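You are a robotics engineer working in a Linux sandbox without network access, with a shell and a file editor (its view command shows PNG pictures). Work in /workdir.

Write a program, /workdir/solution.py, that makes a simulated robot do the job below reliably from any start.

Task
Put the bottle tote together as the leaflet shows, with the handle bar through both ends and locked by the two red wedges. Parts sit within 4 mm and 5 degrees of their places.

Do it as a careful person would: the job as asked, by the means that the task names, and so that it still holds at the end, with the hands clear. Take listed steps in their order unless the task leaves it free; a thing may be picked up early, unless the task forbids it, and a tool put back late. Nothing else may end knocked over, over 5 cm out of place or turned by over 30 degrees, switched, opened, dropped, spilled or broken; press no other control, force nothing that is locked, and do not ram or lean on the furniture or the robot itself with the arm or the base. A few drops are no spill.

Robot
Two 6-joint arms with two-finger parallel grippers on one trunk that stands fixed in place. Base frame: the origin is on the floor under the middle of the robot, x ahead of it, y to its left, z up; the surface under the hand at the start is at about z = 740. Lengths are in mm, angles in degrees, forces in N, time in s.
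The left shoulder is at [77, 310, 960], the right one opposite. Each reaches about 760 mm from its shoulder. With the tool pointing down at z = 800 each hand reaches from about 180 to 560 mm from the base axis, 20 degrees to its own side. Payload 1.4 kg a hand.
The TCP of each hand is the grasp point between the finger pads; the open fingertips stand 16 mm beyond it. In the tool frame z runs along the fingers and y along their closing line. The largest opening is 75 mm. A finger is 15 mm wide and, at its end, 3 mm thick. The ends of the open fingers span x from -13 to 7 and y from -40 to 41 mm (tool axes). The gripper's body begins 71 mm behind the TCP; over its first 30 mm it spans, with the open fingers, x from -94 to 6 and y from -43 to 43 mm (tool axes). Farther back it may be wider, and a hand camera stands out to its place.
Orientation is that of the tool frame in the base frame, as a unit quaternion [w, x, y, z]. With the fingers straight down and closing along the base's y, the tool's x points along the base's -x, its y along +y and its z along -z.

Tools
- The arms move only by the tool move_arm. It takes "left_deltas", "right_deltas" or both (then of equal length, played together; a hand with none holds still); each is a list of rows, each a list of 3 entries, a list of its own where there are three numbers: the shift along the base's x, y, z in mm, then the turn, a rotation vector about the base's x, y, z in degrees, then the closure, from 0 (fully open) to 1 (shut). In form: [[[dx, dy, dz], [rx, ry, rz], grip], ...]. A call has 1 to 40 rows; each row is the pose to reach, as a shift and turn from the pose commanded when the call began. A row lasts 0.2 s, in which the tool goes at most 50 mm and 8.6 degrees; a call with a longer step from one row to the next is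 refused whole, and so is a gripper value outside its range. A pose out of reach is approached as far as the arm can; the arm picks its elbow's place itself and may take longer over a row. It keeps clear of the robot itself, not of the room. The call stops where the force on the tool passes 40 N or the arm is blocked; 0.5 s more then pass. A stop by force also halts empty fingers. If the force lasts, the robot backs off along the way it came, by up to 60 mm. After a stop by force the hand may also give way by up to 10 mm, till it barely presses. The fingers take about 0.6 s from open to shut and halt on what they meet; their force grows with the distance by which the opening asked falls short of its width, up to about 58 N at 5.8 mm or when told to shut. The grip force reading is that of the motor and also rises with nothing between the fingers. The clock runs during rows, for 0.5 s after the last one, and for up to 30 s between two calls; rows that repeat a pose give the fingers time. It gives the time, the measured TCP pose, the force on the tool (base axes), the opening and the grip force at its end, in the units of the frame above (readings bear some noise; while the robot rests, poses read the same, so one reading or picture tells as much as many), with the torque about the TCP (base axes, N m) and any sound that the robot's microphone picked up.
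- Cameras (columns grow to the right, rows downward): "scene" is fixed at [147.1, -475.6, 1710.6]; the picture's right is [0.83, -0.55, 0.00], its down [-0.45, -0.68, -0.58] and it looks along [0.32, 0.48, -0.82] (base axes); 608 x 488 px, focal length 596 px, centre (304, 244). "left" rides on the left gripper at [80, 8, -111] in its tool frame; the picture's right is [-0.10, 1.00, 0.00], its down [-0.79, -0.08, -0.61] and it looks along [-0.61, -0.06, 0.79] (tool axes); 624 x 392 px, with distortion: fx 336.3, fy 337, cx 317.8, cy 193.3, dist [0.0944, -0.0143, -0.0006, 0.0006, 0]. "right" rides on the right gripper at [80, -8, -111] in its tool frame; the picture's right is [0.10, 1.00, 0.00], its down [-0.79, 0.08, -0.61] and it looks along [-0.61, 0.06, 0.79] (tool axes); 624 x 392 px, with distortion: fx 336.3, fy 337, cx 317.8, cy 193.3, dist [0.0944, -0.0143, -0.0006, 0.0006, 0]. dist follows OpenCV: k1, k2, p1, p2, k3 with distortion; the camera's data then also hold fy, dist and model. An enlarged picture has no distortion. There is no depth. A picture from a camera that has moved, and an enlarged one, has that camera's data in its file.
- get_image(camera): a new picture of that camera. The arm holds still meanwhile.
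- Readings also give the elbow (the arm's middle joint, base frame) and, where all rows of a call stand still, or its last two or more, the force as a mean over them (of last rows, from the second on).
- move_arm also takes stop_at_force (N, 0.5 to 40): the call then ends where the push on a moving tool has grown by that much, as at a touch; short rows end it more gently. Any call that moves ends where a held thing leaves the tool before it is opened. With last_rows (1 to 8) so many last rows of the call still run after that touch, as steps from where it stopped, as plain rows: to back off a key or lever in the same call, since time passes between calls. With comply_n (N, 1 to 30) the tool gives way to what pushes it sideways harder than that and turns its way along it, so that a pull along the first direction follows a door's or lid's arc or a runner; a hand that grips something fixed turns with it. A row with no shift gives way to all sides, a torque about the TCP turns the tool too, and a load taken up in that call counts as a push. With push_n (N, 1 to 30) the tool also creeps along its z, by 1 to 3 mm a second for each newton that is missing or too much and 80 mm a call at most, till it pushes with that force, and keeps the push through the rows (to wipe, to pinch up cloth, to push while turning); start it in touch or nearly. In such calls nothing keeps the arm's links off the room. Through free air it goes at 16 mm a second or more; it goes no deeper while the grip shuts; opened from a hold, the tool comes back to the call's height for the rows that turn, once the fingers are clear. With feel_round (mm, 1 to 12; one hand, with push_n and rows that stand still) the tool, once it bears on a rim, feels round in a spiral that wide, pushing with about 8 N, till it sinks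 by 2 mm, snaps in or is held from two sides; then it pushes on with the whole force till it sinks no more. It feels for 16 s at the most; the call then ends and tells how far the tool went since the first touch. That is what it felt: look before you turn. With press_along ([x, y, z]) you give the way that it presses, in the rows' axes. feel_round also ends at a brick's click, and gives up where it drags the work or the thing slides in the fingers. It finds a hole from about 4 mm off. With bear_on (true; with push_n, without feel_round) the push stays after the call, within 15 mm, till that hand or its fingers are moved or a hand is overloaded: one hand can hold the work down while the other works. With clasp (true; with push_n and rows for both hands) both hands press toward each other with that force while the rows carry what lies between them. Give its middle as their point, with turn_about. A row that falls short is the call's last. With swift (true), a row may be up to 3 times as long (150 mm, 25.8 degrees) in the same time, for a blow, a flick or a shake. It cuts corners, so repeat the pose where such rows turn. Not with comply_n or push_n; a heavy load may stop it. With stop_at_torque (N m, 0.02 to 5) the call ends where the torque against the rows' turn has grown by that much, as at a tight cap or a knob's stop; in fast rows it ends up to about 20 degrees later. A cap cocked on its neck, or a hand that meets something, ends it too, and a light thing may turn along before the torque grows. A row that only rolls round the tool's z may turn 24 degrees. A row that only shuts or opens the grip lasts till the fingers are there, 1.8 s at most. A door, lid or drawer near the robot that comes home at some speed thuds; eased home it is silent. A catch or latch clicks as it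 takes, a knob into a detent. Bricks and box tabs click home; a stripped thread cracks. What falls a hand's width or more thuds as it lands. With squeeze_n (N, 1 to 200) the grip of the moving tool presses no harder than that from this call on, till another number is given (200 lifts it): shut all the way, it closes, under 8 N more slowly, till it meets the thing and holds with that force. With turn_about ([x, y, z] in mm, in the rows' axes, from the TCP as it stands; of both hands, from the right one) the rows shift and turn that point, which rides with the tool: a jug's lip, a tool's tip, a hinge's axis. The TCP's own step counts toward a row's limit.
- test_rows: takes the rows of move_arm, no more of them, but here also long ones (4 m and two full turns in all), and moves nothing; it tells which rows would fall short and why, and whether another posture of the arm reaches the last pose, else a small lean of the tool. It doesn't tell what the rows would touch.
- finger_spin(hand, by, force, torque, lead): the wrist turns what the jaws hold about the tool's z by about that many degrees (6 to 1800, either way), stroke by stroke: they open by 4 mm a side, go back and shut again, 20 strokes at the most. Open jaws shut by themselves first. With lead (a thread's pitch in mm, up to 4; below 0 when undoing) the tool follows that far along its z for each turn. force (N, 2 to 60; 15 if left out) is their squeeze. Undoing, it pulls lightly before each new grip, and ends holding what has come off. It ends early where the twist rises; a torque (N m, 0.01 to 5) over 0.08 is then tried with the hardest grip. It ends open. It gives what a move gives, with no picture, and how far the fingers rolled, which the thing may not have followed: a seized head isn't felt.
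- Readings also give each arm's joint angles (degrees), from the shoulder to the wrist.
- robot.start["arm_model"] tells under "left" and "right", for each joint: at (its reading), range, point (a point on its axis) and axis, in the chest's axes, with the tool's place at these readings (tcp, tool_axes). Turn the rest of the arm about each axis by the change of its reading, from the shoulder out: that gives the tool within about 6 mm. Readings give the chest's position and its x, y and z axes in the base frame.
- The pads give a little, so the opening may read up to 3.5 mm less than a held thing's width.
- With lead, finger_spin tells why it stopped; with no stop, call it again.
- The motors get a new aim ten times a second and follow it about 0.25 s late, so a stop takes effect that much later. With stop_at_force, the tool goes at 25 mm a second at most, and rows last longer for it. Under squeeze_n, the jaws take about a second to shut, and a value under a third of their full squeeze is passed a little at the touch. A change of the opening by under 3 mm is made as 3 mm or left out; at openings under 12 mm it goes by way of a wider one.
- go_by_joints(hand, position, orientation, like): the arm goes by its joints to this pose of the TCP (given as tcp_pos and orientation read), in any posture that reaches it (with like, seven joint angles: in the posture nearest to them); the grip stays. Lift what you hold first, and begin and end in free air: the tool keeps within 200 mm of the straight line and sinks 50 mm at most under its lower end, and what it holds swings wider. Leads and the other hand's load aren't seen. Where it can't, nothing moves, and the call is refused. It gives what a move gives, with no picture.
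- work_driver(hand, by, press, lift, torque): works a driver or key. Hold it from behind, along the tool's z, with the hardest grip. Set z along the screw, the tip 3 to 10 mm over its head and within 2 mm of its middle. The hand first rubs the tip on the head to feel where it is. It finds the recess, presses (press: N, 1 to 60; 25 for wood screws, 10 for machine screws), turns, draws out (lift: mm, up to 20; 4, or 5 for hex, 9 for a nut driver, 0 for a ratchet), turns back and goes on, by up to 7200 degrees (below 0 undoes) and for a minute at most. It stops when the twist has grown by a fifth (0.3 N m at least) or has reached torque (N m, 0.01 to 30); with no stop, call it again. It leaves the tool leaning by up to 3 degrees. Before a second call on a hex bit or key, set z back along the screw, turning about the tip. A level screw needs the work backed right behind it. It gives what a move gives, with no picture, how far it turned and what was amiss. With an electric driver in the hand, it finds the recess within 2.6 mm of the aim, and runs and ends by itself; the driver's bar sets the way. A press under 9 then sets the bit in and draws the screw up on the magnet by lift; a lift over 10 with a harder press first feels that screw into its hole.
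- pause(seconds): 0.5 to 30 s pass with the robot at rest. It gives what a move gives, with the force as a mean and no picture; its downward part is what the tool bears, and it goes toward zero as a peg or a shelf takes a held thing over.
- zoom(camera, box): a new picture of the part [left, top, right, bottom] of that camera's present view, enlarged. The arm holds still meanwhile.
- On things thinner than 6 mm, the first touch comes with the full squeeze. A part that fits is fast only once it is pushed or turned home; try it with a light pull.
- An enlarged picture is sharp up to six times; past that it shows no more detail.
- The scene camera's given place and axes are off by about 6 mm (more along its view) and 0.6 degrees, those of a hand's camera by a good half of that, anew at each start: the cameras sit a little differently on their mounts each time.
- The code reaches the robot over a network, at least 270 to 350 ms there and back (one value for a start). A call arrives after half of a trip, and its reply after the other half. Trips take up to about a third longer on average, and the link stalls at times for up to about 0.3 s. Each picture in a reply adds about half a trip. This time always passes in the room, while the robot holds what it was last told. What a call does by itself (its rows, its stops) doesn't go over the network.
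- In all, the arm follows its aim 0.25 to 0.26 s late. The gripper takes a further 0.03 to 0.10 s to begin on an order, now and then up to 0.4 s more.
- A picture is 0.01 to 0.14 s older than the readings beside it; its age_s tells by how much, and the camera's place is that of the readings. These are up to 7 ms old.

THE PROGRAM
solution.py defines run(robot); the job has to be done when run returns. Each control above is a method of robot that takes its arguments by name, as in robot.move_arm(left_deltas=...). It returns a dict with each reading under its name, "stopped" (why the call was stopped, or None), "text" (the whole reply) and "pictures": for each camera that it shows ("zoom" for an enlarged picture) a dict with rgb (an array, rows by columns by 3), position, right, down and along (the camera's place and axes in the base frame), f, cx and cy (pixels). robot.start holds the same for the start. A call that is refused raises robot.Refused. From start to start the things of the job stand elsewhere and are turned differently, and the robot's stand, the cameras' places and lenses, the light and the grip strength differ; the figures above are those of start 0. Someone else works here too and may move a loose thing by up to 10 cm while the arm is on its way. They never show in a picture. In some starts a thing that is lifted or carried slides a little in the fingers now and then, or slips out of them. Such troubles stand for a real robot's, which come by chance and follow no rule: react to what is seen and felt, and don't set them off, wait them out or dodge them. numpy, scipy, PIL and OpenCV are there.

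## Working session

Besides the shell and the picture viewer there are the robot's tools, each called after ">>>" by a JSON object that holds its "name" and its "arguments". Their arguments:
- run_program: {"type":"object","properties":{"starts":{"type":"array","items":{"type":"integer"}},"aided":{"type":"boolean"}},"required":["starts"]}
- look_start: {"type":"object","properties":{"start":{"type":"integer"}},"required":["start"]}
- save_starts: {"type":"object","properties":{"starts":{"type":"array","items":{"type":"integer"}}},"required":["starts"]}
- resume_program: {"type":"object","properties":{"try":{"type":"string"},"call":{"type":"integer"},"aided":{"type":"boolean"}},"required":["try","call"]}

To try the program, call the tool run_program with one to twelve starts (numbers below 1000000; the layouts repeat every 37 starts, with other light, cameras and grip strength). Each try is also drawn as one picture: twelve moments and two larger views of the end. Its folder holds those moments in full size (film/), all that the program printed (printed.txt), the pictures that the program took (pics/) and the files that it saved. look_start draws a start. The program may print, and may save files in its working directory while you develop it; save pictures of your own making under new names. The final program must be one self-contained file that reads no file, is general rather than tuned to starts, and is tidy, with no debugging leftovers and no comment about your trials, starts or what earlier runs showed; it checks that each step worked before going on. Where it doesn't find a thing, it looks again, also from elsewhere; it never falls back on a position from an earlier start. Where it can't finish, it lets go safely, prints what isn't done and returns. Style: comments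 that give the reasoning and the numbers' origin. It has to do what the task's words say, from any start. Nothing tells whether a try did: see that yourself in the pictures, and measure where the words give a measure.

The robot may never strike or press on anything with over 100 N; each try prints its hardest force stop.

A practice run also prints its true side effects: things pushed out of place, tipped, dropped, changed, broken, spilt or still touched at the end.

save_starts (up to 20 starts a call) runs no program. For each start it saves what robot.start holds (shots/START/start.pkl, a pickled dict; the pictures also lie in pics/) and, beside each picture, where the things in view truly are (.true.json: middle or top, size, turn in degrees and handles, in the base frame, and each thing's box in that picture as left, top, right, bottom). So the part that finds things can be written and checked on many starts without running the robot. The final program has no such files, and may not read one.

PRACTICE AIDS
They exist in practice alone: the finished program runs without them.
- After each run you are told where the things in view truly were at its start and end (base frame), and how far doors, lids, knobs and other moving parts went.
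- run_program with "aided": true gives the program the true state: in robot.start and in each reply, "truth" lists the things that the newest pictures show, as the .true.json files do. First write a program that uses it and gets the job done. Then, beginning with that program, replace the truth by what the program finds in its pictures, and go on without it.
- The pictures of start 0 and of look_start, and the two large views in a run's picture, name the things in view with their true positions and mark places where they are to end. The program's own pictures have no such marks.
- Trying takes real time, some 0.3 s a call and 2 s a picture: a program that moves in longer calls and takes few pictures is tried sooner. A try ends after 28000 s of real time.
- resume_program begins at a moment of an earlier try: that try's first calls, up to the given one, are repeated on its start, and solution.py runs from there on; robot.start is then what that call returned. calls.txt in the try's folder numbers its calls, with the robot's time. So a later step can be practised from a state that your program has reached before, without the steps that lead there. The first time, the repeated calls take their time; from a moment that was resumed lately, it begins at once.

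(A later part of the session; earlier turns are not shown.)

```bash
cd /workdir && cat src/70_work.py
```

```text
# ---------------------------------------------------------------------------
# The work.
# ---------------------------------------------------------------------------

def misplacement(part, T):
    """How far each of the part's corners is from where it would be at T."""
    return apply(part.T, part.solid.corners) - apply(T, part.solid.corners)


class Assembly(Bench):
    def __init__(self, robot):
        super().__init__(robot)
        self.jobs = leaflet()
        self.grasps = {}

    @property
    def seated(self):
        return [job.part for job in self.jobs if job.part]

    # -- planning -------------------------------------------------------------

    def ways_to_take(self, part):
        """Straight up and, where the arm is too short for that, with the part rolled over by the closing fingers."""
        without = self.obstacles(part)
        obstacles, corners = (self.obstacles(), without), part.solid.corners
        actions = []
        for roll in (0, 7, -7, 14, -14, 21, -21, 28, -28, 35, -35):
            T = moved(part.T, np.r_[0, 0, 0, roll * part.T[:3, 0]], part.centre)
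            T = shifted(T, Z * (apply(part.T, corners)[:, 2].min() - apply(T, corners)[:, 2].min()))
            if roll and (part.solid not in (RAIL, BAR) or without.gap([(part.solid, shifted(T, 2 * Z))], 1) < -1):
                continue
            lift = next((lift for lift in (25, 35, 50, 70, 100) if without.gap([(part.solid, shifted(T, lift * Z))], 12) >= 12), 130)
            path = [shifted(T, Z * lift * share) for share in (0, 0.5, 1)]
            actions.append(Action(part, path, obstacles, (22, 11), abs(roll) / 7))
        return actions

    def ways_to_put(self, job, part):
        without, actions = self.obstacles(part), []
        for way in job.ways:
            with_part = Obstacles(without.placed + [(job.solid, way.at(way.stop))])
            path = [way.at(left) for left in way.stations(way.stop, way.start, 25)]
            actions.append(Action(part, path, (with_part, without), (16, 9), way.cost, way))
        return actions

    def plan(self, job, parts, holder=None):
        """The next grip towards the job's end: (grip,) to take a part up or put it in, or two and their meeting."""
        if job.solid not in self.grasps:
            self.grasps[job.solid] = Grasps.of(job.solid)
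        grasps, best = self.grasps[job.solid], (np.inf, None)
        for part in parts:
            to_put = self.ways_to_put(job, part)
            putting = [Options(arm, grasps, to_put) for arm in self.arms]
            if holder:
                held = Grasps(inv(part.local)[None], np.array([holder.opening + 1]), np.zeros(1))
                grip = Options(holder, held, to_put, strict=False).grip(0)
                best, taking = (grip.cost, (grip,)), []
                firsts = [Grip(holder, grip.grasp, grip.width)]
            else:
                to_take = self.ways_to_take(part)
                taking = [Options(arm, grasps, to_take) for arm in self.arms]
                for pair in zip(taking, putting):
                    cost, grip = one_hand_plan(*pair, best[0])
                    best = (cost, (grip,)) if grip else best
            if best[0] > HANDOVER_COST + (4 if holder else 8):  # else no relay could be cheaper
                if not holder:
                    firsts = [grip for options in taking for grip in options.shortlist(36)]
                lasts = [grip for options in putting for grip in options.shortlist(12)]
                plain = RANDOM.permutation(np.flatnonzero(grasps.costs < 0.3))[:16]
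                spares = [Grip(arm, grasps.poses[k], grasps.widths[k], 1) for arm in self.arms for k in plain]
                cost, relay = relay_plan(job.solid, firsts, lasts, spares, self.obstacles(part), best[0])
                best = (cost, relay if holder else relay[:1]) if relay else best
        if np.isinf(best[0]):
            raise Trouble(f"there is no grasp that gets the {job.name} to its place")
        return best[1]

    # -- taking ---------------------------------------------------------------

    def in_fingers(self, arm, scale=1):
        return doubt_about(arm.T, IN_FINGERS * scale ** 2, arm.load.centre)

    def close_in(self, grip, part, hand, arms, spread):
        """Grasp the part; hand is the tool's pose in its frame.  The open hand stands back from there."""
        arm, believed = grip.arm, part.T
        around = ball(apply(part.T, hand[:3, 3]), 110)
        if not self.shown(part, self.look(arms, around, {part: spread})):
            part.T = believed
            if not self.shown(part, self.look(arms, around, {part: 9 * spread})):
                if part.parent is None:
                    self.lost.append(part)
                raise Trouble(f"the {part.name} isn't where it was")
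        if np.abs(misplacement(part, believed)).max() > 12:
            raise Trouble(f"the {part.name} has moved")
        hand = part.T @ hand
        for by in (grip.back - 8, 12, 0, 0):
            off = np.linalg.norm(step_between(arm.T, backed(hand, by))[:3])
            if off > 1.2:
                arm.slide([backed(hand, by)], pace=8, rest=1)
                arm.allow_for_lag()
        arm.move(opening=0, rest=3)
        if not max(grip.width - 4.5, THINNEST) < arm.opening < grip.width + 2.5:
            opening = arm.opening
            self.withdraw(grip)
            raise Trouble(f"the fingers shut to {opening:.0f} mm on a width of {grip.width:.0f} mm")
        part.T = arm.T @ inv(grip.grasp)
        arm.hold(part)

    def withdraw(self, grip, right_by=np.zeros(3)):
        """Take the strain off the arm, open the fingers and draw them back.

        right_by: the way that the barely open fingertips go first, to stand a leaning part upright."""
        arm = grip.arm
        if arm.load:
            arm.let_go()
        arm.lag = np.zeros(6)
        arm.move([arm.angles], rest=1)
        if np.linalg.norm(right_by) > 3:
            arm.move(opening=grip.width + 7, rest=2)
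            # Swinging about the wrist takes no more reach.
            wrist = arm.links(arm.angles)[3][:3, 3]
            lever = arm.T[:3, 3] - wrist
            arm.slide([moved(arm.T, np.r_[0, 0, 0, np.degrees(np.cross(lever, right_by) / (lever @ lever))], wrist)], pace=3, rest=2)
        arm.move(opening=grip.opening, rest=2)
        clear = next((by for by in np.arange(grip.back, 0, -8) if leeway(arm.angles_for(backed(arm.T, by))) > 0), 0)
        arm.slide([backed(arm.T, clear)], pace=8, rest=1)

    def take_up(self, grip):
        arm, action, part = grip.arm, grip.action, grip.action.part
        self.park(self.other(arm))
        hand = action.path[0] @ grip.grasp
        self.travel(arm, arm.angles_for(backed(hand, grip.back)), grip.opening)
        self.close_in(grip, part, inv(part.T) @ hand, [arm], LYING)
        arm.slide([shifted(arm.T, action.path[-1][:3, 3] - action.path[0][:3, 3])])

    def hand_over(self, giver, taker, meeting):
        part, giver, taker = giver.arm.load, giver.in_the_air(), taker.in_the_air()
        self.park(taker.arm)
        self.travel(giver.arm, giver.arm.angles_for(meeting @ giver.grasp))
        self.travel(taker.arm, taker.arm.angles_for(backed(part.T @ taker.grasp)), taker.opening)
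        self.close_in(taker, part, taker.grasp, self.arms, self.in_fingers(giver.arm))
        self.withdraw(giver)
        self.park(giver.arm)

    # -- putting in -----------------------------------------------------------

    def mate(self, solid, point):
        return min((body for body in [self.floor] + self.seated if body.solid is solid),
                   key=lambda body: np.linalg.norm(body.centre - point))

    def drift(self, job):
        """The shift and yaw that take the job's seat to where its mates really are."""
        middle, rows, offsets = job.seats[0][:3, 3], [0.1 * np.eye(3)], [np.zeros(3)]
        for solid, point, axes in job.joints:
            mate = self.mate(solid, point)
            seats = next((other.seats for other in self.jobs if other.part is mate), [np.eye(4)])
            seat = max(seats, key=lambda seat: seat[:3, 0] @ mate.T[:3, 0])
            offset = apply(mate.T @ inv(seat), point) - point
            rows.append([[*axis[:2], np.radians(np.cross(point - middle, axis)[2])] for axis in axes])
            offsets.append(np.dot(axes, offset))
        x, y, yaw = np.linalg.lstsq(np.vstack(rows), np.concatenate(offsets), rcond=None)[0]
        return moved(np.eye(4), np.array([x, y, 0, 0, 0, yaw]), middle)

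    def put_in(self, job, grip):
        arm, way, part = grip.arm, grip.action.way, grip.arm.load
        self.park(self.other(arm))
        self.travel(arm, arm.angles_for(way.at(way.start) @ grip.grasp))
        insertion = Insertion(self, job, arm, way)
        try:
            insertion.run()
        except Trouble:
            if arm.load:
                insertion.advance(way.start)
            raise
        seat, across = self.drift(job) @ way.seat, arm.T[:3, 1]
        pinched = apply(inv(part.local), 10 * Z)
        self.withdraw(grip, across * (across @ (apply(seat, pinched) - apply(part.T, pinched))))
        fit = self.look(insertion.arms, insertion.around(0), {part: doubt((1.5, 1.5, 1 + way.stop), 2)}, insertion.mates)
        if not self.shown(part, fit):
            self.lost.append(part)
            raise Trouble(f"the {job.name} didn't stay in its place")
        if not self.sits(part, job):
            raise Trouble(f"the {job.name} isn't home")
        job.part = part

    def sits(self, part, job):
        """Within 3 mm at every corner, which leaves 1 mm of the 4 allowed for what the pictures may be off."""
        return min(np.linalg.norm(misplacement(part, seat), axis=1).max() for seat in job.seats) < 3

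    def do(self, job):
        for _ in range(5):
            holder = next((arm for arm in self.arms if arm.load), None)
            for part in list(self.lost):
                self.find(part)
            if not holder:
                self.take_up(*self.plan(job, [p for p in self.parts if p.solid is job.solid and p not in self.seated]))
                continue
            plan = self.plan(job, [holder.load], holder)
            if len(plan) == 1:
                return self.put_in(job, *plan)
            self.hand_over(*plan)
        raise Trouble(f"the {job.name} goes from hand to hand")

    def assemble(self):
        self.survey()
        for job in self.jobs:
            for attempt in range(4):
                held = [arm.load for arm in self.arms if arm.load]
                try:
                    self.do(job)
                    break
                except Trouble as trouble:
                    print(trouble)
            else:
                raise Trouble(f"the {job.name} couldn't be put in")


class Insertion:
    """Takes a held part along its way, looking after every step.

    Each small move ends about 0.5 mm off by chance, and the joints allow 0.75 mm.  So the part is lined up
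    just before each gate and tried; where it doesn't pass, it is lifted and tried again.  It is never dragged,
    as the parts that it meets stand loose."""

    def __init__(self, assembly, job, arm, way):
        self.assembly, self.job, self.arm, self.way, self.part = assembly, job, arm, way, arm.load
        self.mates = list({assembly.mate(solid, point) for solid, point, _ in job.joints} - {assembly.floor})
        self.arms = [arm]

    def around(self, left):
        """Points that take in the joints and as much of the part as is near them."""
        joints = np.array([point for _, point, _ in self.job.joints], float)
        corners = apply(self.way.at(left), self.part.solid.corners)
        middle = joints.mean(0)
        return np.vstack([ball(point, 45) for point in joints] + [middle + np.clip(corners - middle, -110, 110)])

    def goal(self, left):
        return self.assembly.drift(self.job) @ self.way.at(left)

    @property
    def left(self):
        """The distance that the part's most backward corner still has to go."""
        about = -misplacement(self.part, self.goal(0)).mean(0) @ self.way.heading
        return about - (misplacement(self.part, self.goal(about)) @ self.way.heading).min()

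    @property
    def astray(self):
        """How far to the side of its way the part's leading end is."""
        heading, off = self.way.heading, misplacement(self.part, self.goal(self.left))
        ahead = apply(self.part.T, self.part.solid.corners) @ heading
        return np.abs((off - np.outer(off @ heading, heading))[ahead > ahead.max() - 22]).max()

    def measure(self, scale=0.4):
        assembly, believed = self.assembly, self.part.local
        for scale in (scale, 3):
            self.part.local = believed
            fit = assembly.look(self.arms, self.around(self.left), {self.part: assembly.in_fingers(self.arm, scale)}, self.mates)
            if assembly.shown(self.part, fit):
                return
        self.part.local = believed
        raise Trouble(f"the {self.job.name} can't be made out in the hand")

    def advance(self, to, aside=np.zeros(3), free=True):
        """Go along the way till this distance is left; free: whether nothing should be touched."""
        stations = self.way.stations(self.left, to, 5 if abs(self.left - to) > 15 else 2.5)[1:]
        self.arm.slide([shifted(self.goal(left), aside) @ inv(self.part.local) for left in stations], rest=2)
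        if free:
            self.arm.allow_for_lag()

    def run(self):
        way, arm, assembly = self.way, self.arm, self.assembly
        ahead = [arm.angles_for(backed(way.at(left) @ inv(self.part.local), by))
                 for left, by in ((way.start, 0), ((way.start + way.gates[0]) / 2, 0), (way.gates[-1] + 3, 0), (way.stop, 0), (way.stop, BACK))]
        unsure = {self.part: assembly.in_fingers(arm, 0.6), **{mate: IN_JOINT for mate in self.mates}}
        self.arms += assembly.post_watcher(arm, [row for row in ahead if leeway(row) > -5], self.around(way.gates[-1]), unsure)
        self.measure(1.5)
        misses = 0
        while self.left > way.stop + 1.2:
            left = self.left
            gate = next((gate for gate in way.gates if gate < left + 2), None)
            if gate is not None and left > gate + 10:
                to = max(gate + 5, left - 50)
                self.advance(to)
            elif gate is not None:
                # After a few misses the pictures are suspect, and the aim is scattered more and more.
                aside = np.cross(way.heading, RANDOM.normal(size=3)) * 0.15 * max(misses - 2, 0)
                for _ in range(3):
                    if self.astray > 0.6 or self.left < gate + 1.5:
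                        self.advance(gate + 3.5, aside)
                to = gate - 6
                self.advance(to, aside, free=False)
            else:
                to = max(way.stop - 3 - misses, left - 50)
                self.advance(to, free=False)
            self.measure()
            if self.left > max(to + 4, way.stop + 1.2):
                misses += 1
                if misses > 12:
                    raise Trouble(f"the {self.job.name} doesn't go in")
                self.advance(self.left + 4)
                self.measure()


def run(robot):
    assembly = Assembly(robot)
    try:
        assembly.assemble()
    except Trouble as trouble:
        print(trouble)
    for arm in assembly.arms:
        assembly.park(arm)
```

```bash
cd /workdir && cat src/20_vision.py src/25_search.py
```

```text
# ---------------------------------------------------------------------------
# Seeing.  The edges of the modelled bodies are projected into the pictures and
# the poses of cameras and parts are adjusted till they lie on the real edges.
# ---------------------------------------------------------------------------

# Hue of each material as (log red/green, log blue/green), which shading and shadows
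# hardly change, and how far it strays.
HUES = {"cherry": (0.69, -0.51, 0.23), "walnut": (0.34, -0.26, 0.17), "pine": (0.26, -0.47, 0.17),
        "red": (1.1, -0.43, 0.3), "oak": (0.39, -0.51, 0.17), "board": (0.03, -0.06, 0.17),
        "table": (-0.2, -0.29, 0.15), "robot": (0.03, -0.07, 0.17), None: (0.15, -0.2, 0.65)}


def hue(rgb):
    # The offset keeps the grain of dark pixels from turning into colour; the square undoes the cameras'
    # flattening of bright tones.
    logs = np.log(rgb + 8.0) + 0.65 * (rgb / 255) ** 2
    return logs[..., (0, 2)] - logs[..., 1:2]


def looks_of(bodies, which):
    return np.array([HUES[body.solid.material] for body in bodies] + [HUES[None]])[which]


class Camera(Frame):
    def __init__(self, name, T, parent=None, picture=None):
        super().__init__(T, parent)
        self.name, self.tint = name, np.zeros(2)
        self.whole = picture and View(self, picture)

    def window(self, points):
        """The box of the picture's shape that takes in the points; None if their middle is out of sight."""
        view = self.whole
        pixels, depth = view.project(points)
        if depth.min() < 20 or not view.shows(pixels.mean(0), 10):
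            return None
        low, high = np.clip(view.raw(pixels).min(0), 0, view.size), np.clip(view.raw(pixels).max(0), 0, view.size)
        half = view.size / 2 * np.clip(((high - low) / view.size).max(), 1 / 6, 1)  # sharp up to six times
        middle = np.clip((low + high) / 2, half, view.size - half)
        return [int(edge) for edge in np.r_[middle - half, middle + half]]


class View:
    """One picture of a camera.  Pixels are those of an ideal pinhole; the lens is undone on reading."""

    def __init__(self, camera, picture, screens=()):
        self.picture = picture
        self.screens = list(screens)  # the robot's own bodies, which may be in the way
        self.camera, self.f, self.fy = camera, picture["f"], picture.get("fy", picture["f"])
        self.middle = np.array([picture["cx"], picture["cy"]])
        self.lens = picture.get("dist")
        self.rgb = cv2.GaussianBlur(picture["rgb"].astype(np.float32), (0, 0), 0.7)
        self.size = np.array(self.rgb.shape[1::-1])

    def frozen(self):
        """A copy that stays true when the robot moves on."""
        view = copy.copy(self)
        view.camera = Camera(self.camera.name, self.camera.T)
        view.camera.tint = self.camera.tint
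        view.screens = [Body(body.name, body.solid, body.T) for body in self.screens]
        return view

    def project(self, points):
        seen = apply(inv(self.camera.T), points)
        return self.middle + self.f * seen[..., :2] / np.maximum(seen[..., 2:], 1e-6), seen[..., 2]

    def rays(self, pixels):
        """Directions of the pixels, scaled to a depth of one."""
        flat = (np.reshape(pixels, (-1, 2)) - self.middle) / self.f
        return np.c_[flat, np.ones(len(flat))] @ self.camera.T[:3, :3].T

    def raw(self, pixels):
        """Where the pixels lie in the picture as taken (OpenCV's lens model)."""
        if self.lens is None:
            return pixels
        x, y = np.moveaxis(np.clip((pixels - self.middle) / self.f, -1.3, 1.3), -1, 0)
        k1, k2, p1, p2, k3 = self.lens[:5]
        r2 = x * x + y * y
        swell = 1 + r2 * (k1 + r2 * (k2 + r2 * k3))
        return self.middle + np.stack([self.f * (x * swell + 2 * p1 * x * y + p2 * (r2 + 2 * x * x)),
                                       self.fy * (y * swell + 2 * p2 * x * y + p1 * (r2 + 2 * y * y))], -1)

    def shows(self, pixels, border=4):
        raw = self.raw(pixels)
        return ((raw > border) & (raw < self.size - border)).all(-1)

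    def colours(self, pixels):
        grid = (self.raw(pixels).reshape(len(pixels), -1, 2) - 0.5).astype(np.float32)
        return cv2.remap(self.rgb, grid, None, cv2.INTER_LINEAR,
                         borderMode=cv2.BORDER_REPLICATE).reshape(*pixels.shape[:-1], 3)


class Marks:
    """Short stretches of the bodies' edges that a view should show, and the edges found near them."""

    LENGTH = 22  # px: long enough to average out grain, short enough to stand a few degrees of turn
    KEPT = 6     # candidate edges per stretch

    def __init__(self, view, bodies, wanted):
        self.view, self.bodies = view, bodies + view.screens
        bodies = self.bodies
        ends, owner = [np.zeros((0, 2, 3))], [np.zeros(0, int)]
        for index, body in enumerate(bodies):
            if body in wanted and len(body.solid.edges):
                ends.append(self._cut(apply(body.T, body.solid.edges)))
                owner.append(np.full(len(ends[-1]), index))
        ends, owner = np.concatenate(ends), np.concatenate(owner)
        pixels, depth = view.project(ends)
        span = pixels[:, 1] - pixels[:, 0]
        across = unit(span[:, ::-1] * (-1, 1))
        # Rays on both sides of a stretch, near both of its ends, tell whether it shows and between what.
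        probes = (pixels.mean(1)[:, None, None] + np.array([-0.35, 0.35])[:, None, None] * span[:, None, None]
                  + np.array([-1.2, 1.2])[:, None] * across[:, None, None])
        reach, which, normal = cast(view.camera.T[:3, 3], view.rays(probes), bodies)
        reach, which, normal = reach.reshape(-1, 2, 2), which.reshape(-1, 2, 2), normal.reshape(-1, 2, 2, 3)
        own_depth = depth @ np.array([[0.85, 0.15], [0.15, 0.85]])
        slack = (1 + 5 * own_depth / view.f)[..., None]
        gap = reach - own_depth[..., None]
        shown = ((gap > -slack).all((1, 2)) & ((gap < slack) & (which == owner[:, None, None])).any(2).all(1)
                 & (which[:, 0] == which[:, 1]).all(1))
        # Between like faces of one material there is next to nothing to see.
        looks = looks_of(bodies, which[:, 0])
        alike = (looks[:, 0] == looks[:, 1]).all(1)
        shown &= ~(alike & ((normal[:, 0, 0] * normal[:, 0, 1]).sum(1) > 0.9))
        self.owner, self.point, self.looks = owner[shown], ends.mean(1)[shown], looks[shown]
        self.pixel, self.span, self.across = pixels.mean(1)[shown], span[shown], across[shown]
        self.depth, self.alike = depth.mean(1)[shown], alike[shown]

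    def _cut(self, edges):
        pixels, depth = self.view.project(edges)
        length = np.linalg.norm(edges[:, 1] - edges[:, 0], axis=1)
        apparent = np.where(depth.min(1) > 30, np.linalg.norm(pixels[:, 1] - pixels[:, 0], axis=1), 1e4)
        count = np.clip(np.round(apparent / self.LENGTH), 1, np.maximum(length // 3, 1)).astype(int)
        edge = np.repeat(np.arange(len(edges)), count)
        start = np.arange(len(edge)) - np.repeat(np.cumsum(count) - count, count)
        share = (start[:, None] + np.array([0.06, 0.94])) / count[edge, None]
        ends = edges[edge, :1] + share[..., None] * (edges[edge, 1:] - edges[edge, :1])
        pixels, depth = self.view.project(ends)
        return ends[self.view.shows(pixels).all(1) & (depth > 30).all(1)
                    & (np.linalg.norm(pixels[:, 1] - pixels[:, 0], axis=1) > 4)]

    def slopes(self, frames):
        """How far each stretch moves across itself (px) per mm and degree of each frame's step."""
        view = self.view
        flat = (self.pixel - view.middle) / view.f
        push = (np.c_[self.across, -(self.across * flat).sum(1)] @ view.camera.T[:3, :3].T
                * (view.f / self.depth)[:, None])
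        columns = []
        for frame in frames:
            carried = np.array([body.rides_on(frame) for body in self.bodies], float)[self.owner]
            sign = (carried - view.camera.rides_on(frame))[:, None]
            columns += [sign * push, sign * np.radians(np.cross(self.point - frame.centre, push))]
        self.scale = np.linalg.norm(push, axis=1)
        return np.hstack(columns)

    def search(self, radius):
        """Find the colour steps within radius px of each stretch, and rate them by contrast and hue."""
        offsets = np.arange(-radius - 4, radius + 5.0)
        pixels = (self.pixel[:, None, None] + offsets[:, None, None] * self.across[:, None, None]
                  + np.linspace(-0.45, 0.45, 9)[:, None] * self.span[:, None, None])
        profile = self.view.colours(pixels).mean(2)
        step = np.linalg.norm(profile[:, 2:] - profile[:, :-2], axis=2)
        before, here, after = step[:, 2:-4], step[:, 3:-3], step[:, 4:-2]
        sides = np.stack([profile[:, :-8] + profile[:, 1:-7] + profile[:, 2:-6],
                          profile[:, 6:-2] + profile[:, 7:-1] + profile[:, 8:]], 2) / 3
        contrast = here / (profile[:, 4:-4].mean(2) + 25)
        hues = hue(sides) - self.view.camera.tint
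        astray = (np.linalg.norm(hues - self.looks[:, None, :, :2], axis=3) / self.looks[:, None, :, 2]) ** 2
        merit = contrast ** 2 / (contrast ** 2 + 0.12 ** 2) / (1 + astray ** 2 / 2).prod(2)
        merit *= (here > before) & (here >= after) & self.view.shows(pixels[:, 4:-4, 4], 3)
        place = offsets[4:-4] + np.clip((before - after) / (2 * (before - 2 * here + after) - 1e-9), -0.5, 0.5)
        best = np.argsort(-merit, axis=1)[:, :self.KEPT]
        self.sides = np.take_along_axis(sides, best[..., None, None], 1)
        return np.take_along_axis(place, best, 1), np.take_along_axis(merit, best, 1)


def agree(slopes, places, merits, spread, noise, tries):
    """The step of the frames on which most stretches agree, by trial of many guided guesses.

    A guess takes a few stretches one after another, draws for each one of the edges that are still
    possible, and narrows its own uncertainty by it (a Kalman update)."""
    count = len(spread)
    mean, cover = np.zeros((tries, count)), np.tile(spread, (tries, 1, 1))
    chance = merits.max(1) ** 2 / (merits.sum(1) + 0.3) + 1e-6
    each = np.arange(tries)
    for _ in range(2 * count + 4):
        # Of a handful of stretches, the one that is still least foreseeable tells the most.
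        offer = RANDOM.choice(len(slopes), (tries, 3), p=chance / chance.sum())
        doubt = ((slopes[offer] @ cover) * slopes[offer]).sum(2) / noise[offer] ** 2
        pick = offer[each, doubt.argmax(1)]
        row = slopes[pick]
        gain = (cover @ row[..., None])[..., 0]
        variance = (gain * row).sum(1) + noise[pick] ** 2
        miss = places[pick] - (row * mean).sum(1)[:, None]
        odds = np.c_[merits[pick] * np.exp(-miss ** 2 / (2 * variance[:, None])), np.full(tries, 0.04)]
        drawn = (odds.cumsum(1) < RANDOM.random((tries, 1)) * odds.sum(1, keepdims=True)).sum(1)
        taken = (drawn < miss.shape[1]) / variance
        mean += gain * (taken * miss[each, np.minimum(drawn, miss.shape[1] - 1)])[:, None]
        cover -= gain[:, :, None] * gain[:, None] * taken[:, None, None]
    mean[0] = 0

    def score(steps):
        miss = (places - (steps @ slopes.T)[..., None]) / noise[:, None]
        fit = (merits * np.maximum(1 - miss ** 2 / 4, 0)).max(2)
        return np.log1p(fit / 0.25).sum(1) - (steps @ np.linalg.inv(spread) * steps).sum(1)

    leaders = mean[np.argsort(-score(mean))[:8]]
    leaders = np.array([settle(slopes, places, merits, spread, noise, s, np.zeros(count))[0] for s in leaders])
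    return leaders[score(leaders).argmax()]


def settle(slopes, places, merits, spread, noise, step, expected):
    """Robust least squares on the nearest good edge of each stretch, starting from step."""
    stiffness = np.linalg.inv(spread)
    each = np.arange(len(slopes))
    for _ in range(6):
        miss = (places - (slopes @ step)[:, None]) / noise[:, None]
        trust = merits / (merits + 0.15) * np.maximum(1 - miss ** 2 / 9, 0) ** 2
        best = trust.argmax(1)
        # Neighbouring stretches err together, so each counts as a third of a measurement.
        weighted = slopes.T * trust[each, best] / (3 * noise ** 2)
        cover = np.linalg.inv(weighted @ slopes + stiffness)
        step = cover @ (weighted @ places[each, best] + stiffness @ expected)
    return step, cover, trust[each, best], best


def doubt(mm, degrees):
    """Covariance of a pose that is good to so many mm and degrees (one number or one per axis)."""
    return np.diag(np.r_[np.broadcast_to(mm, 3), np.broadcast_to(degrees, 3)].astype(float) ** 2)


def doubt_about(T, cover, pivot):
    """A covariance that is given in the axes of T and about its origin, for steps about pivot instead."""
    R = T[:3, :3]
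    carry = np.block([[R, np.radians(np.cross(R.T, pivot - T[:3, 3])).T], [np.zeros((3, 3)), R]])
    return carry @ cover @ carry.T


def placement(picture):
    """The camera's pose in the robot's frame, as the picture's data give it."""
    axes = np.array([picture["right"], picture["down"], picture["along"]]).T
    return pose(picture["position"], Rotation.from_matrix(axes).as_matrix())


class Fit:
    """Adjusts the free frames ({frame: covariance}) till the wanted bodies' edges match the views."""

    def __init__(self, views, bodies, free, wanted=None, search=True, expected=None):
        self.frames = list(free)
        self.spread = block_diag(*free.values())
        self.views, self.bodies, self.wanted = views, bodies, bodies if wanted is None else wanted
        self.start = [(expected or {}).get(frame, frame.local) for frame in self.frames]
        self.cover, self.marks, self.trust = self.spread, [], []
        for coarse in ([True] if search else []) + [False, False]:
            self._improve(coarse)

    def _improve(self, coarse):
        self.marks = [m for m in (Marks(view, self.bodies, self.wanted) for view in self.views) if len(m.owner)]
        if not self.marks:
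            return
        slopes, places, merits, noise = [], [], [], []
        for marks in self.marks:
            slopes.append(marks.slopes(self.frames))
            wander = np.sqrt(((slopes[-1] @ self.spread) * slopes[-1]).sum(1))
            radius = int(np.clip(2.5 * np.percentile(wander, 80), 5, 110)) if coarse else 5
            place, merit = marks.search(radius)
            places.append(place)
            merits.append(merit)
            # Edges are found to half a pixel; the parts' eased corners blur them by a fifth of a mm.
            noise.append(np.hypot(1 + radius / 100 if coarse else 0.5, 0.2 * marks.scale))
        slopes, places, merits, noise = (np.concatenate(a) for a in (slopes, places, merits, noise))
        step, expected = np.zeros(len(self.spread)), []
        for frame, start in zip(self.frames, self.start):
            expected.append(step_between(frame.T, frame.T @ inv(frame.local) @ start, frame.centre))
        if coarse:
            step = agree(slopes, places, merits, self.spread, noise, 300)
        else:
            step, self.cover, trust, best = settle(slopes, places, merits, self.spread, noise, step,
                                                   np.concatenate(expected))
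            cuts = np.cumsum([len(m.owner) for m in self.marks])[:-1]
            self.trust, self.best = np.split(trust, cuts), np.split(best, cuts)
        after = [inv(f.T @ inv(f.local)) @ moved(f.T, s, f.centre) for f, s in zip(self.frames, step.reshape(-1, 6))]
        for frame, local in zip(self.frames, after):
            frame.local = local

    def sought(self):
        return sum(len(marks.owner) for marks in self.marks)

    def support(self, bodies=None, camera=None):
        """How many stretches of these bodies were found where they belong, and their share of all."""
        found = [t[[bodies is None or m.bodies[i] in bodies for i in m.owner]] > 0.3
                 for m, t in zip(self.marks, self.trust) if camera in (None, m.view.camera)]
        found = np.concatenate(found + [np.zeros(0, bool)])
        return int(found.sum()), found.sum() / max(len(found), 1)

    def learn_tints(self):
        """Each camera has a colour cast of its own; the faces beside the edges that were found give it."""
        for marks, trust, best in zip(self.marks, self.trust, self.best):
            sides = marks.sides[np.arange(len(best)), best]
            known = (trust > 0.3)[:, None] & (marks.looks[..., 2] < 0.25) & (sides.mean(2) > 50)
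            if known.sum() > 60:
                camera = marks.view.camera
                camera.tint = (camera.tint + np.median((hue(sides) - marks.looks[..., :2])[known], axis=0)) / 2

    def doubt_of(self, frame):
        at = 6 * self.frames.index(frame)
        return self.cover[at:at + 6, at:at + 6]


# ---------------------------------------------------------------------------
# Searching by colour, for what may be too far from its expected place for the
# edges to lock on: the board at the start, and parts that lie about.
# ---------------------------------------------------------------------------

UPRIGHTS = Rotation.create_group("O").as_matrix()  # the 24 ways of putting a box down


def hue_misfit(view, colours, looks):
    return (np.linalg.norm(hue(colours) - view.camera.tint - looks[..., :2], axis=-1) / looks[..., 2]) ** 2


def likely_stands(view, bodies, height):
    """Poses of the robot in the world at which the view's colours match the bodies as seen from above.

    The view's camera is still in the robot's frame; height is that of the board."""
    above = np.array([0, 0, 3000.0])
    rays = box(np.arange(-160, 250, 22), np.arange(-470, 480, 22), (0,)) - above
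    reach, which, _ = cast(above, rays, bodies)
    points = above + reach[:, None] * rays
    looks = looks_of(bodies, which)
    places = box(np.arange(300, 700, 10), np.arange(-250, 260, 10), (height,))
    found = []
    for yaw in range(-24, 25, 3):
        pixels, _ = view.project(apply(pose(turn=Z * yaw), points) + places[:, None])
        score = (np.exp(-hue_misfit(view, view.colours(pixels), looks)) * view.shows(pixels)).sum(1)
        found.append((score.max(), yaw, places[score.argmax()]))
    return [inv(pose(place, Z * yaw)) for _, yaw, place in sorted(found, reverse=True)[:3]]


def colour_share(body, views, bodies):
    """Of the places where the views should show the body, the share that looks more like it than what is behind."""
    matches = [np.zeros(0, bool)]
    for view in views:
        others = [other for other in bodies + view.screens if other is not body]
        pixels, depth = view.project(apply(body.T, body.solid.filling[:150]))
        pixels = pixels[view.shows(pixels) & (depth > 30)]
        if len(pixels):
            eye, rays = view.camera.T[:3, 3], view.rays(pixels)
            reach, which, _ = cast(eye, rays, others)
            colours, looks = view.colours(pixels), looks_of(others, which)
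            behind = np.where(looks[:, 2] < 0.5, hue_misfit(view, colours, looks), 9)
            match = hue_misfit(view, colours, np.array(HUES[body.solid.material])) < np.minimum(behind + 0.3, 2)
            matches.append(match[cast(eye, rays, [body])[0] < reach])
    matches = np.concatenate(matches)
    return matches.sum() / max(len(matches), 1)


class Stains:
    """Where a view shows a material that the known bodies don't account for."""

    GRID = 3  # px

    def __init__(self, view, bodies, material):
        self.view, bodies = view, bodies + view.screens
        self.pixels = np.stack(np.meshgrid(*(np.arange(0, n, self.GRID) + 1.5 for n in view.size)), -1)
        depth, which, _ = cast(view.camera.T[:3, 3], view.rays(self.pixels), bodies)
        self.depth = depth.reshape(self.pixels.shape[:2])
        looks = looks_of(bodies, which.reshape(self.depth.shape))
        colours = view.colours(self.pixels)
        sought = hue_misfit(view, colours, np.array(HUES[material]))
        # From 1 for the sought colour where another was expected, to -1 for any other colour.
        self.worth = np.clip(np.minimum(hue_misfit(view, colours, looks), 2.5) + 0.15 - 1.5 * sought, -1, 1)
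        self.worth *= view.shows(self.pixels) & np.isfinite(self.depth) & (looks[..., 2] < 0.5)

    def at(self, points):
        pixels, depth = self.view.project(points)
        column, row = np.moveaxis(np.clip(pixels / self.GRID, 0, np.subtract(self.depth.shape[::-1], 1)).astype(int), -1, 0)
        return self.worth[row, column] * (depth > 30) * (depth < self.depth[row, column] + 6)

    def draw(self, count):
        """Points that could be what stains the view, at up to 100 mm before the known surfaces."""
        chance = cv2.erode(np.maximum(self.worth, 0), np.ones((2, 2))).ravel() ** 2 + 1e-9
        drawn = RANDOM.choice(len(chance), count, p=chance / chance.sum())
        depth = np.minimum(self.depth.ravel()[drawn], 3000) - 100 * RANDOM.random(count) ** 2
        return self.view.camera.T[:3, 3] + depth[:, None] * self.view.rays(self.pixels.reshape(-1, 2)[drawn])


def likely_poses(solid, views, bodies):
    """Poses at which the solid fills the stains of all the views, by breeding from the best of many guesses."""
    stains = [Stains(view, bodies, solid.material) for view in views]
    inside = solid.filling[:120] - solid.centre
    surfaces = [body for body in bodies if body.solid in (TABLE, BOARD, FLOOR)]

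    def ranked(turns, centres):
        points = inside @ turns.transpose(0, 2, 1) + centres[:, None]
        sunk = sum(body.solid.distance(apply(inv(body.T), points[:, :30])) < -2 for body in surfaces)
        score = sum(stain.at(points).mean(1) for stain in stains) - len(stains) * (sunk + (points[:, :30, 2] < -40)).mean(1)
        order = np.argsort(-score)
        return turns[order], centres[order], score[order]

    centres = np.vstack([stain.draw(6000 // len(stains)) for stain in stains])
    count = len(centres)
    turns = (Rotation.from_rotvec(Z * RANDOM.uniform(0, 7, (count, 1))).as_matrix() @ UPRIGHTS[RANDOM.integers(24, size=count)])
    centres -= (turns @ inside[RANDOM.integers(len(inside), size=count), :, None])[..., 0]
    turns, centres, score = ranked(turns, centres)
    for kept in (400, 300, 200, 150, 100, 80, 60, 60, 60, 60, 60, 60):
        parents = RANDOM.integers(kept, size=2000)
        vigour = 10 ** RANDOM.uniform(-1.2, 0, (2000, 1))
        # A part looks much the same when it is turned over, so a share of the offspring is.
        flips = UPRIGHTS[RANDOM.integers(24, size=2000)]
        flips[RANDOM.random(2000) > 0.3] = np.eye(3)
        nudges = Rotation.from_rotvec(vigour * RANDOM.normal(size=(2000, 3)) * (10, 10, 20), degrees=True).as_matrix()
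        turns, centres, score = ranked(
            np.concatenate([turns[:kept], nudges @ turns[parents] @ flips]),
            np.concatenate([centres[:kept], centres[parents] + vigour * RANDOM.normal(size=(2000, 3)) * (18, 18, 8)]))
    best = pose(centres[0], turns[0])
    # Colour tells little about how a slim part is rolled, or which way up it is.
    rolled = [best @ pose(turn=roll * X) @ pose(-solid.centre) for roll in (0, 180, 30, 210, -30, 150, 90, 270, 60, 240, -60, 120)]
    return rolled if score[0] > 0.1 else []
```

```bash
cd /workdir && cat src/30_kin.py src/40_arm.py src/45_jobs.py
```

```text
# ---------------------------------------------------------------------------
# The arm: a turning base, three parallel pitch joints, a wrist yaw and a roll.
# Link lengths and ranges are those of robot.start["arm_model"]; the angles are
# counted so that one set of formulas serves both arms.
# ---------------------------------------------------------------------------

UPPER_ARM, FOREARM, WRIST_LINK = np.array([0, 0, 264.0]), np.array([245.0, 0, 60]), np.array([74.0, 0, 0])
TOOL_ON_WRIST = pose((166.3, 0, -44), (0, 90, 0))
# The elbow's limit is set 14 degrees short of the straight arm, which leaves 4 mm of reach for corrections.
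LIMITS = np.array([(-148, 148), (-88, 118), (-62, 85), (-88, 88), (-88, 88), (-118, 118)], float)
JOINT_AXES = np.array([Z, Y, Y, Y, Z, X])
LINKS = np.array([(0, 0, 0), (20, 0, 0), UPPER_ARM, FOREARM, WRIST_LINK, (0, 0, 0)])


def chain(base, angles):
    """Poses of the six joints and of the tool."""
    turns = Rotation.from_rotvec(JOINT_AXES * np.reshape(angles, (6, 1)), degrees=True).as_matrix()
    poses = [pose(base)]
    for link, turn in zip(LINKS, turns):
        poses.append(poses[-1] @ pose(link, turn))
    return poses[1:] + [poses[-1] @ TOOL_ON_WRIST]


def angles_for(base, T):
    """Elbow-up joint angles for tool poses (any leading shape); NaN where the arm is too short."""
    wrist = T @ inv(TOOL_ON_WRIST)
    x, y, z = np.moveaxis(wrist[..., :3, 3] - base, -1, 0)
    swing = np.arctan2(y, x)
    c, s = np.cos(swing)[..., None], np.sin(swing)[..., None]
    out, side = c * wrist[..., 0, :3] + s * wrist[..., 1, :3], c * wrist[..., 1, :3] - s * wrist[..., 0, :3]
    pitch = np.arctan2(-wrist[..., 2, 0], out[..., 0])
    pitch = np.where(pitch < -np.pi / 2, pitch + 2 * np.pi, pitch)
    r, h = np.hypot(x, y) - LINKS[1, 0] - WRIST_LINK[0] * np.cos(pitch), z + WRIST_LINK[0] * np.sin(pitch)
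    a, b = UPPER_ARM[2], np.linalg.norm(FOREARM)
    with np.errstate(invalid="ignore"):
        bend = np.arccos((r * r + h * h - a * a - b * b) / (2 * a * b))
    shoulder = np.arctan2(r, h) - np.arctan2(b * np.sin(bend), a + b * np.cos(bend))
    elbow = bend - np.arctan2(FOREARM[0], FOREARM[2])
    return np.degrees(np.stack([swing, shoulder, elbow, pitch - shoulder - elbow,
                                np.arcsin(np.clip(side[..., 0], -1, 1)), np.arctan2(-side[..., 2], side[..., 1])], -1))


def leeway(angles):
    """Degrees to the nearest joint limit; very negative out of reach."""
    return np.nan_to_num(np.minimum(angles - LIMITS[:, 0], LIMITS[:, 1] - angles), nan=-99).min(-1)


def finger(side):
    """A finger with its inner face at y = 0, from its sections (z, back edge, thickness)."""
    sections = [box((back, 6.5), (0, side * thick), (z,))
                for z, back, thick in ((16, -4.5, 3), (-12, -28, 6.5), (-46, -63, 19), (-53, -94, 22), (-62, -94, 22))]
    return Solid([np.vstack(pair) for pair in zip(sections, sections[1:])], "robot", outlined=False)


# The robot's shape, measured in enlarged pictures: the fingers closely, the rest a little too large.
FINGERS = [finger(1), finger(-1)]
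PALM = Solid([box((-95, 8), (-43, 43), (-86, -62)), box((-95, -15), (-29, 29), (-112, -86)),
              box((-73, -15), (-29, 29), (-192, -112)), box((-15, 72), (-12, 12), (-128, -114)),
              box((70, 105), (-22, 22), (-137, -101))], "robot", outlined=False)
LIMBS = [Solid([piece], "robot", outlined=False) for piece in (
    box((-35, 35), (-42, 42), (130, 300)),
    np.vstack([box((-38, 38), (-45, 45), (-35, 92)), box((210, 278), (-40, 40), (28, 92))]),
    np.vstack([box((-32, 32), (-40, 40), (-32, 32)), box((42, 106), (-32, 32), (-32, 82))]))]
TRUNK = Solid([box((-90, 155), (-445, 445), (600, 900)), box((-95, -20), (-35, 35), (900, 1380)),
               box((-95, 90), (-70, 70), (1380, 1700))]
              + both(box((15, 115), (255, 345), (900, 1000)), flip=(1, -1, 1)), "robot", outlined=False)
SHOULDERS = {"left": np.array([60, 300, 960.0]), "right": np.array([60, -300, 960.0])}
WIDE_OPEN = 75.0


def hand_at(T, opening):
    return [(solid, shifted(T, side * T[:3, 1] * opening / 2)) for solid, side in zip(FINGERS, (1, -1))] + [(PALM, T)]


class Trouble(Exception):
    """A step didn't go as planned; the caller takes stock and tries again."""


class Arm(Frame):
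    """One arm.  As a frame it is the true pose of the tool in the world.

    The readings are up to 6 degrees off.  Most of that is explained by constant errors, which a Kalman
    filter learns from the pictures of the hand's camera; the rest holds only near the last picture."""

    OFFSETS, SHOULDER, MOUNT, REST = slice(0, 6), slice(6, 9), slice(9, 15), slice(15, 21)
    SPREAD = np.r_[0.8, 0.6, 1, 3, 1.5, 3, 12, 6, 6, [3.5] * 3, [0.4] * 3, [1.0] * 3, [0.25] * 3]
    LEVERS = np.array([8, 8, 6, 4, 3.5, 3])  # about how many mm the hand and its load move per degree of a joint

    def __init__(self, robot, side, stand):
        super().__init__(pivot=(0, 0, -100))
        self.robot, self.side, self.stand = robot, side, stand
        self.errors, self.cover = np.zeros(21), np.diag(self.SPREAD ** 2)
        self.load, self.reading, self.lag = None, None, np.zeros(6)
        self._read(robot.start)
        self.aim, self.asked = self.reading, self.opening
        picture = robot.start["pictures"][side]
        self.mount = inv(self.reading) @ placement(picture)
        self.camera = Camera(side, self.mount, self, picture)
        self.bodies = [Body(side, solid, parent=self) for solid in FINGERS + [PALM] + LIMBS]
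        self.refresh()
        self.sighted = False  # whether its camera has been placed by a picture since the last long move

    def _read(self, reply):
        w, x, y, z = reply[self.side + "_orientation"]
        self.reading = pose(reply[self.side + "_tcp_pos"], Rotation.from_quat([x, y, z, w]).as_matrix())
        self.opening = reply[self.side + "_opening"]
        # The joint readings are given to a tenth of a degree only; the pose gives the angles more finely.
        self.angles = angles_for(SHOULDERS[self.side], self.reading)
        if np.isnan(self.angles).any():
            swing, shoulder, _, elbow, pitch, yaw, roll = reply[self.side + "_joint angles"]
            self.angles = np.array([-swing, shoulder, elbow - 90, pitch, yaw - 90, -roll])

    def refresh(self):
        self.T = self.links(self.angles)[-1]
        self.camera.local = moved(self.mount, self.errors[self.MOUNT])
        for body, (_, T) in zip(self.bodies, self.shape(self.angles, self.opening)):
            body.T = T

    def links(self, angles, errors=None):
        """True poses of the joints and the tool for angles as read."""
        errors = self.errors if errors is None else errors
        poses = [self.stand @ T for T in chain(SHOULDERS[self.side] + errors[self.SHOULDER], angles + errors[self.OFFSETS])]
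        return poses[:-1] + [poses[-1] @ pose(*errors[self.REST].reshape(2, 3))]

    def angles_for(self, T):
        """The angles that would be read with the tool truly at T."""
        T = inv(self.stand) @ T @ inv(pose(*self.errors[self.REST].reshape(2, 3)))
        return angles_for(SHOULDERS[self.side] + self.errors[self.SHOULDER], T) - self.errors[self.OFFSETS]

    def shape(self, angles, opening):
        poses = self.links(angles)
        return hand_at(poses[-1], opening) + list(zip(LIMBS, poses[1:4]))

    def _view_slopes(self):
        """How the camera moves, as a step of this frame, per unit of each error."""
        nudged = [self.links(self.angles, errors)[-1] @ moved(self.mount, errors[self.MOUNT])
                  for errors in self.errors + 0.01 * np.eye(21)]
        return np.array([step_between(self.camera.T, T, self.centre) for T in nudged]).T / 0.01

    def doubt(self):
        slopes = self._view_slopes()
        return slopes @ self.cover @ slopes.T

    def learn(self, cover):
        """Take in that a fit has put the camera where it is now, with this covariance."""
        seen, load = self.camera.T, self.load and self.load.T
        self.refresh()
        slopes = self._view_slopes()
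        prior = slopes @ self.cover @ slopes.T
        gain = self.cover @ slopes.T @ np.linalg.inv(prior)
        self.cover = self.cover - gain @ (prior - cover) @ gain.T
        for _ in range(3):
            self.errors = self.errors + gain @ step_between(self.camera.T, seen, self.centre)
            self.refresh()
        if self.load:
            self.load.T = load
        self._forget(6)
        self.sighted = True

    def _forget(self, travel):
        """What the model misses is alike over about 200 mm of travel."""
        keep = np.ones(21)
        keep[self.REST] = np.exp(-travel / 200)
        self.cover = self.cover * np.outer(keep, keep) + np.diag((1 - keep ** 2) * self.SPREAD ** 2)
        return keep

    def move(self, angles=(), opening=None, rest=0, **options):
        """Run through the joint angles, one to a row, with the lag allowed for; then stay for rest rows."""
        self.asked = self.asked if opening is None else opening
        if np.isnan(angles).any():
            raise Trouble(f"the {self.side} arm can't reach there")
        aims = [self.aim]
        for row in angles:
            aim = moved(chain(SHOULDERS[self.side], row)[-1], self.lag)
            step = step_between(aims[-1], aim)
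            # A row may go 50 mm and 8.6 degrees.
            aims += between(aims[-1], aim, 1 + int(max(np.linalg.norm(step[:3]) / 45, np.linalg.norm(step[3:]) / 8)))
        aims = aims[1:] + [aims[-1]] * rest
        for batch in np.array_split(aims, 1 + (len(aims) - 1) // 40):
            steps = [step_between(self.aim, aim).round(3).tolist() for aim in batch]
            rows = [[step[:3], step[3:], float(np.clip(1 - self.asked / WIDE_OPEN, 0, 1))] for step in steps]
            reply = self.robot.move_arm(**{self.side + "_deltas": rows}, **options)
            before, self.aim = self.angles, batch[-1]
            self._read(reply)
            travel = np.linalg.norm((self.angles - before) * self.LEVERS)
            self.errors = self.errors * self._forget(travel)
            self.sighted &= travel < 1
            self.refresh()
            if reply["stopped"] or "out of reach" in reply["text"]:
                # The command now stands about where the arm does.
                self.aim, self.lag = self.reading, np.zeros(6)
            if self.load and self.opening < THINNEST:
                self.let_go()
                raise Trouble("the part slipped out of the fingers")
            if reply["stopped"] or "out of reach" in reply["text"]:
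                raise Trouble(f"the {self.side} arm was stopped: {reply['stopped'] or 'out of reach'}")

    def slide(self, poses, pace=6, **options):
        """Take the tool on straight lines through true poses, at pace mm a row."""
        path = [self.T]
        for T in poses:
            step = step_between(path[-1], T)
            path += between(path[-1], T, 1 + int(np.linalg.norm(step * (1, 1, 1, 2, 2, 2)) / pace))
        self.move(self.angles_for(np.array(path[1:])), **options)

    def allow_for_lag(self, share=0.6, but_along=np.zeros(3)):
        """Friction leaves the arm 1 to 3 mm short of its aim, by much the same in the next small move."""
        change = step_between(self.reading, self.aim) - self.lag
        along = but_along @ self.stand[:3, :3]
        change[:3] -= along * (along @ change[:3])
        self.lag = np.clip(self.lag + share * change, -self.MOST_LAG, self.MOST_LAG)

    MOST_LAG = np.array([4, 4, 8, 1.2, 1.2, 1.2])

    @contextmanager
    def imagined_at(self, angles):
        real, self.angles = self.angles, angles
        self.refresh()
        yield
        self.angles = real
        self.refresh()

    def hold(self, part):
        self.load = part
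        part.ride_on(self)

    def let_go(self):
        if self.load.parent is self:
            self.load.ride_on(None)
        self.load = None


# ---------------------------------------------------------------------------
# The leaflet: where each part goes and by which way it gets there.
# ---------------------------------------------------------------------------

class Way:
    """A part's last stretch to its seat, by the distance that is left.

    gates: distances at which a joint begins.  swerve: (distance, step) pairs that take the part aside on the
    way.  stop: the distance at which it is let go."""

    def __init__(self, seat, start, gates, heading=-Z, swerve=((0, np.zeros(6)),), pivot=(0, 0, 0), stop=0, cost=0):
        self.seat, self.start, self.gates, self.heading = seat, start, gates, heading
        self.swerve, self.pivot, self.stop, self.cost = swerve, apply(seat, pivot), stop, cost

    def at(self, left):
        knots, steps = zip(*self.swerve)
        step = np.array([np.interp(left, knots, column) for column in np.transpose(steps)])
        return shifted(moved(self.seat, step, self.pivot), -self.heading * left)

    def stations(self, start, end, spacing):
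        """Distances from start to end, both included, that miss no bend of the way."""
        even = np.linspace(start, end, 2 + int(abs(start - end) / spacing))
        knots = [knot for knot, _ in self.swerve if min(start, end) < knot < max(start, end)]
        return sorted([*even, *knots], reverse=bool(start > end))


class Job:
    """One part of the leaflet.  joints: (the mate's solid, a point of the joint, the axes in which it binds)."""

    def __init__(self, name, solid, seat, ways, joints):
        self.name, self.solid, self.joints = name, solid, joints
        # Every part is the same when turned half round about its upright.
        self.seats = [seat, seat @ pose(turn=180 * Z)]
        self.ways = [way for seat in self.seats for way in ways(seat)]
        self.part = None


def tilt(lean, yaw=0):
    """The step that leans a part towards the robot and turns it about the upright."""
    return np.r_[0, 0, 0, turn_of(pose(turn=-lean * Y) @ pose(turn=yaw * Z))]


def end_job(side):
    # The tenon is 8 mm deep.
    return Job("end", END, pose((0, 94 * side, 10)), lambda seat: [Way(seat, 32, [8])],
               [(FLOOR, (x, 94 * side, 18), (X, Y)) for x in (-55, 55)])


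def long_divider_job():
    # Between the ends it has 1 mm to spare, so it comes in askew and is squared just above its groove.  The hand
    # stands upright between the ends; where the arm is too short for that, the divider leans towards the robot
    # by as much as the play allows at the depth where it is let go.
    def way(seat, lean, yaw, **terms):
        askew = tilt(1.5 * lean + 4, yaw)
        return Way(seat, 84, [8], **terms, swerve=[(8, tilt(lean)), (14, tilt(lean + 1)), (22, askew), (34, askew),
                                                   (84, askew - np.r_[100 * X, 0, 0, 0])])

    def ways(seat):
        return [way(seat, lean, yaw, stop=stop, cost=cost) for yaw in (-40, 40)
                for lean, stop, cost in ((0, 0, 0), (3, 0, 0.5), (6, 1, 2.5), (9, 3, 6), (12, 4, 11))]

    return Job("long divider", LONG, pose((0, 0, 10), ALONG_Y), ways,
               [joint for y in (-88, 88) for joint in ((FLOOR, (0, y, 18), (X,)), (END, (0, y, 50), (Y,)))])


def short_divider_job():
    # Its notch meets the long divider's top edge first, and the long divider's notch 34 mm further down.
    return Job("short divider", SHORT, pose((0, 0, 18)), lambda seat: [Way(seat, 88, [68, 34])],
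               [(LONG, (0, 0, 75), (X, Y))])


def rail_job(side):
    # Its notches meet the ends 40 mm above the seat, the ends' notches 20 mm above it.  Where the arm is too
    # short to hold it upright it may lean as much as the 1.5 mm of play allow at the depth where it is let go.
    def ways(seat):
        return [Way(seat, 60, [40, 20], swerve=[(0, tilt(lean))], pivot=(0, 0, 30), stop=stop, cost=cost)
                for lean, stop, cost in ((0, 0, 0), (2.5, 0, 1), (5, 9, 3), (8, 12, 6))]

    return Job("rail", RAIL, pose((68 * side, 0, 58), ALONG_Y), ways,
               [(END, (68 * side, y, 92), (X, Y)) for y in (-94, 94)])


def bar_job():
    # Its nose meets the first window 228 mm before the seat and the second 40 mm before it.  It is carried
    # 0.7 mm above the sills: higher up it would lift the ends.
    return Job("handle bar", BAR, pose((0, 0, 160), ALONG_Y),
               lambda seat: [Way(seat, 245, [226, 38], side * Y, [(0, tilt(lean) + np.r_[0.7 * Z, 0, 0, 0])],
                                 pivot=(0, 0, 11), cost=lean) for side in (1, -1) for lean in (0, 2)],
               [(END, (0, y, 171), (X, Y)) for y in (-94, 94)])


def wedge_job(side):
    # It keeps 4 mm off the end till its tongue is below the end's top.
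    return Job("wedge", WEDGE, pose((0, 106.75 * side, 152)),
               lambda seat: [Way(seat, 62, [30], swerve=[(36, np.zeros(6)), (42, np.r_[4 * side * Y, 0, 0, 0])])],
               [(BAR, (0, 106.75 * side, 182), (X, Y))])


def leaflet():
    """The steps in the leaflet's order; of a pair, the one that is harder to get at comes first."""
    return [end_job(-1), end_job(1), long_divider_job(), short_divider_job(), rail_job(1), rail_job(-1),
            bar_job(), wedge_job(-1), wedge_job(1)]
```

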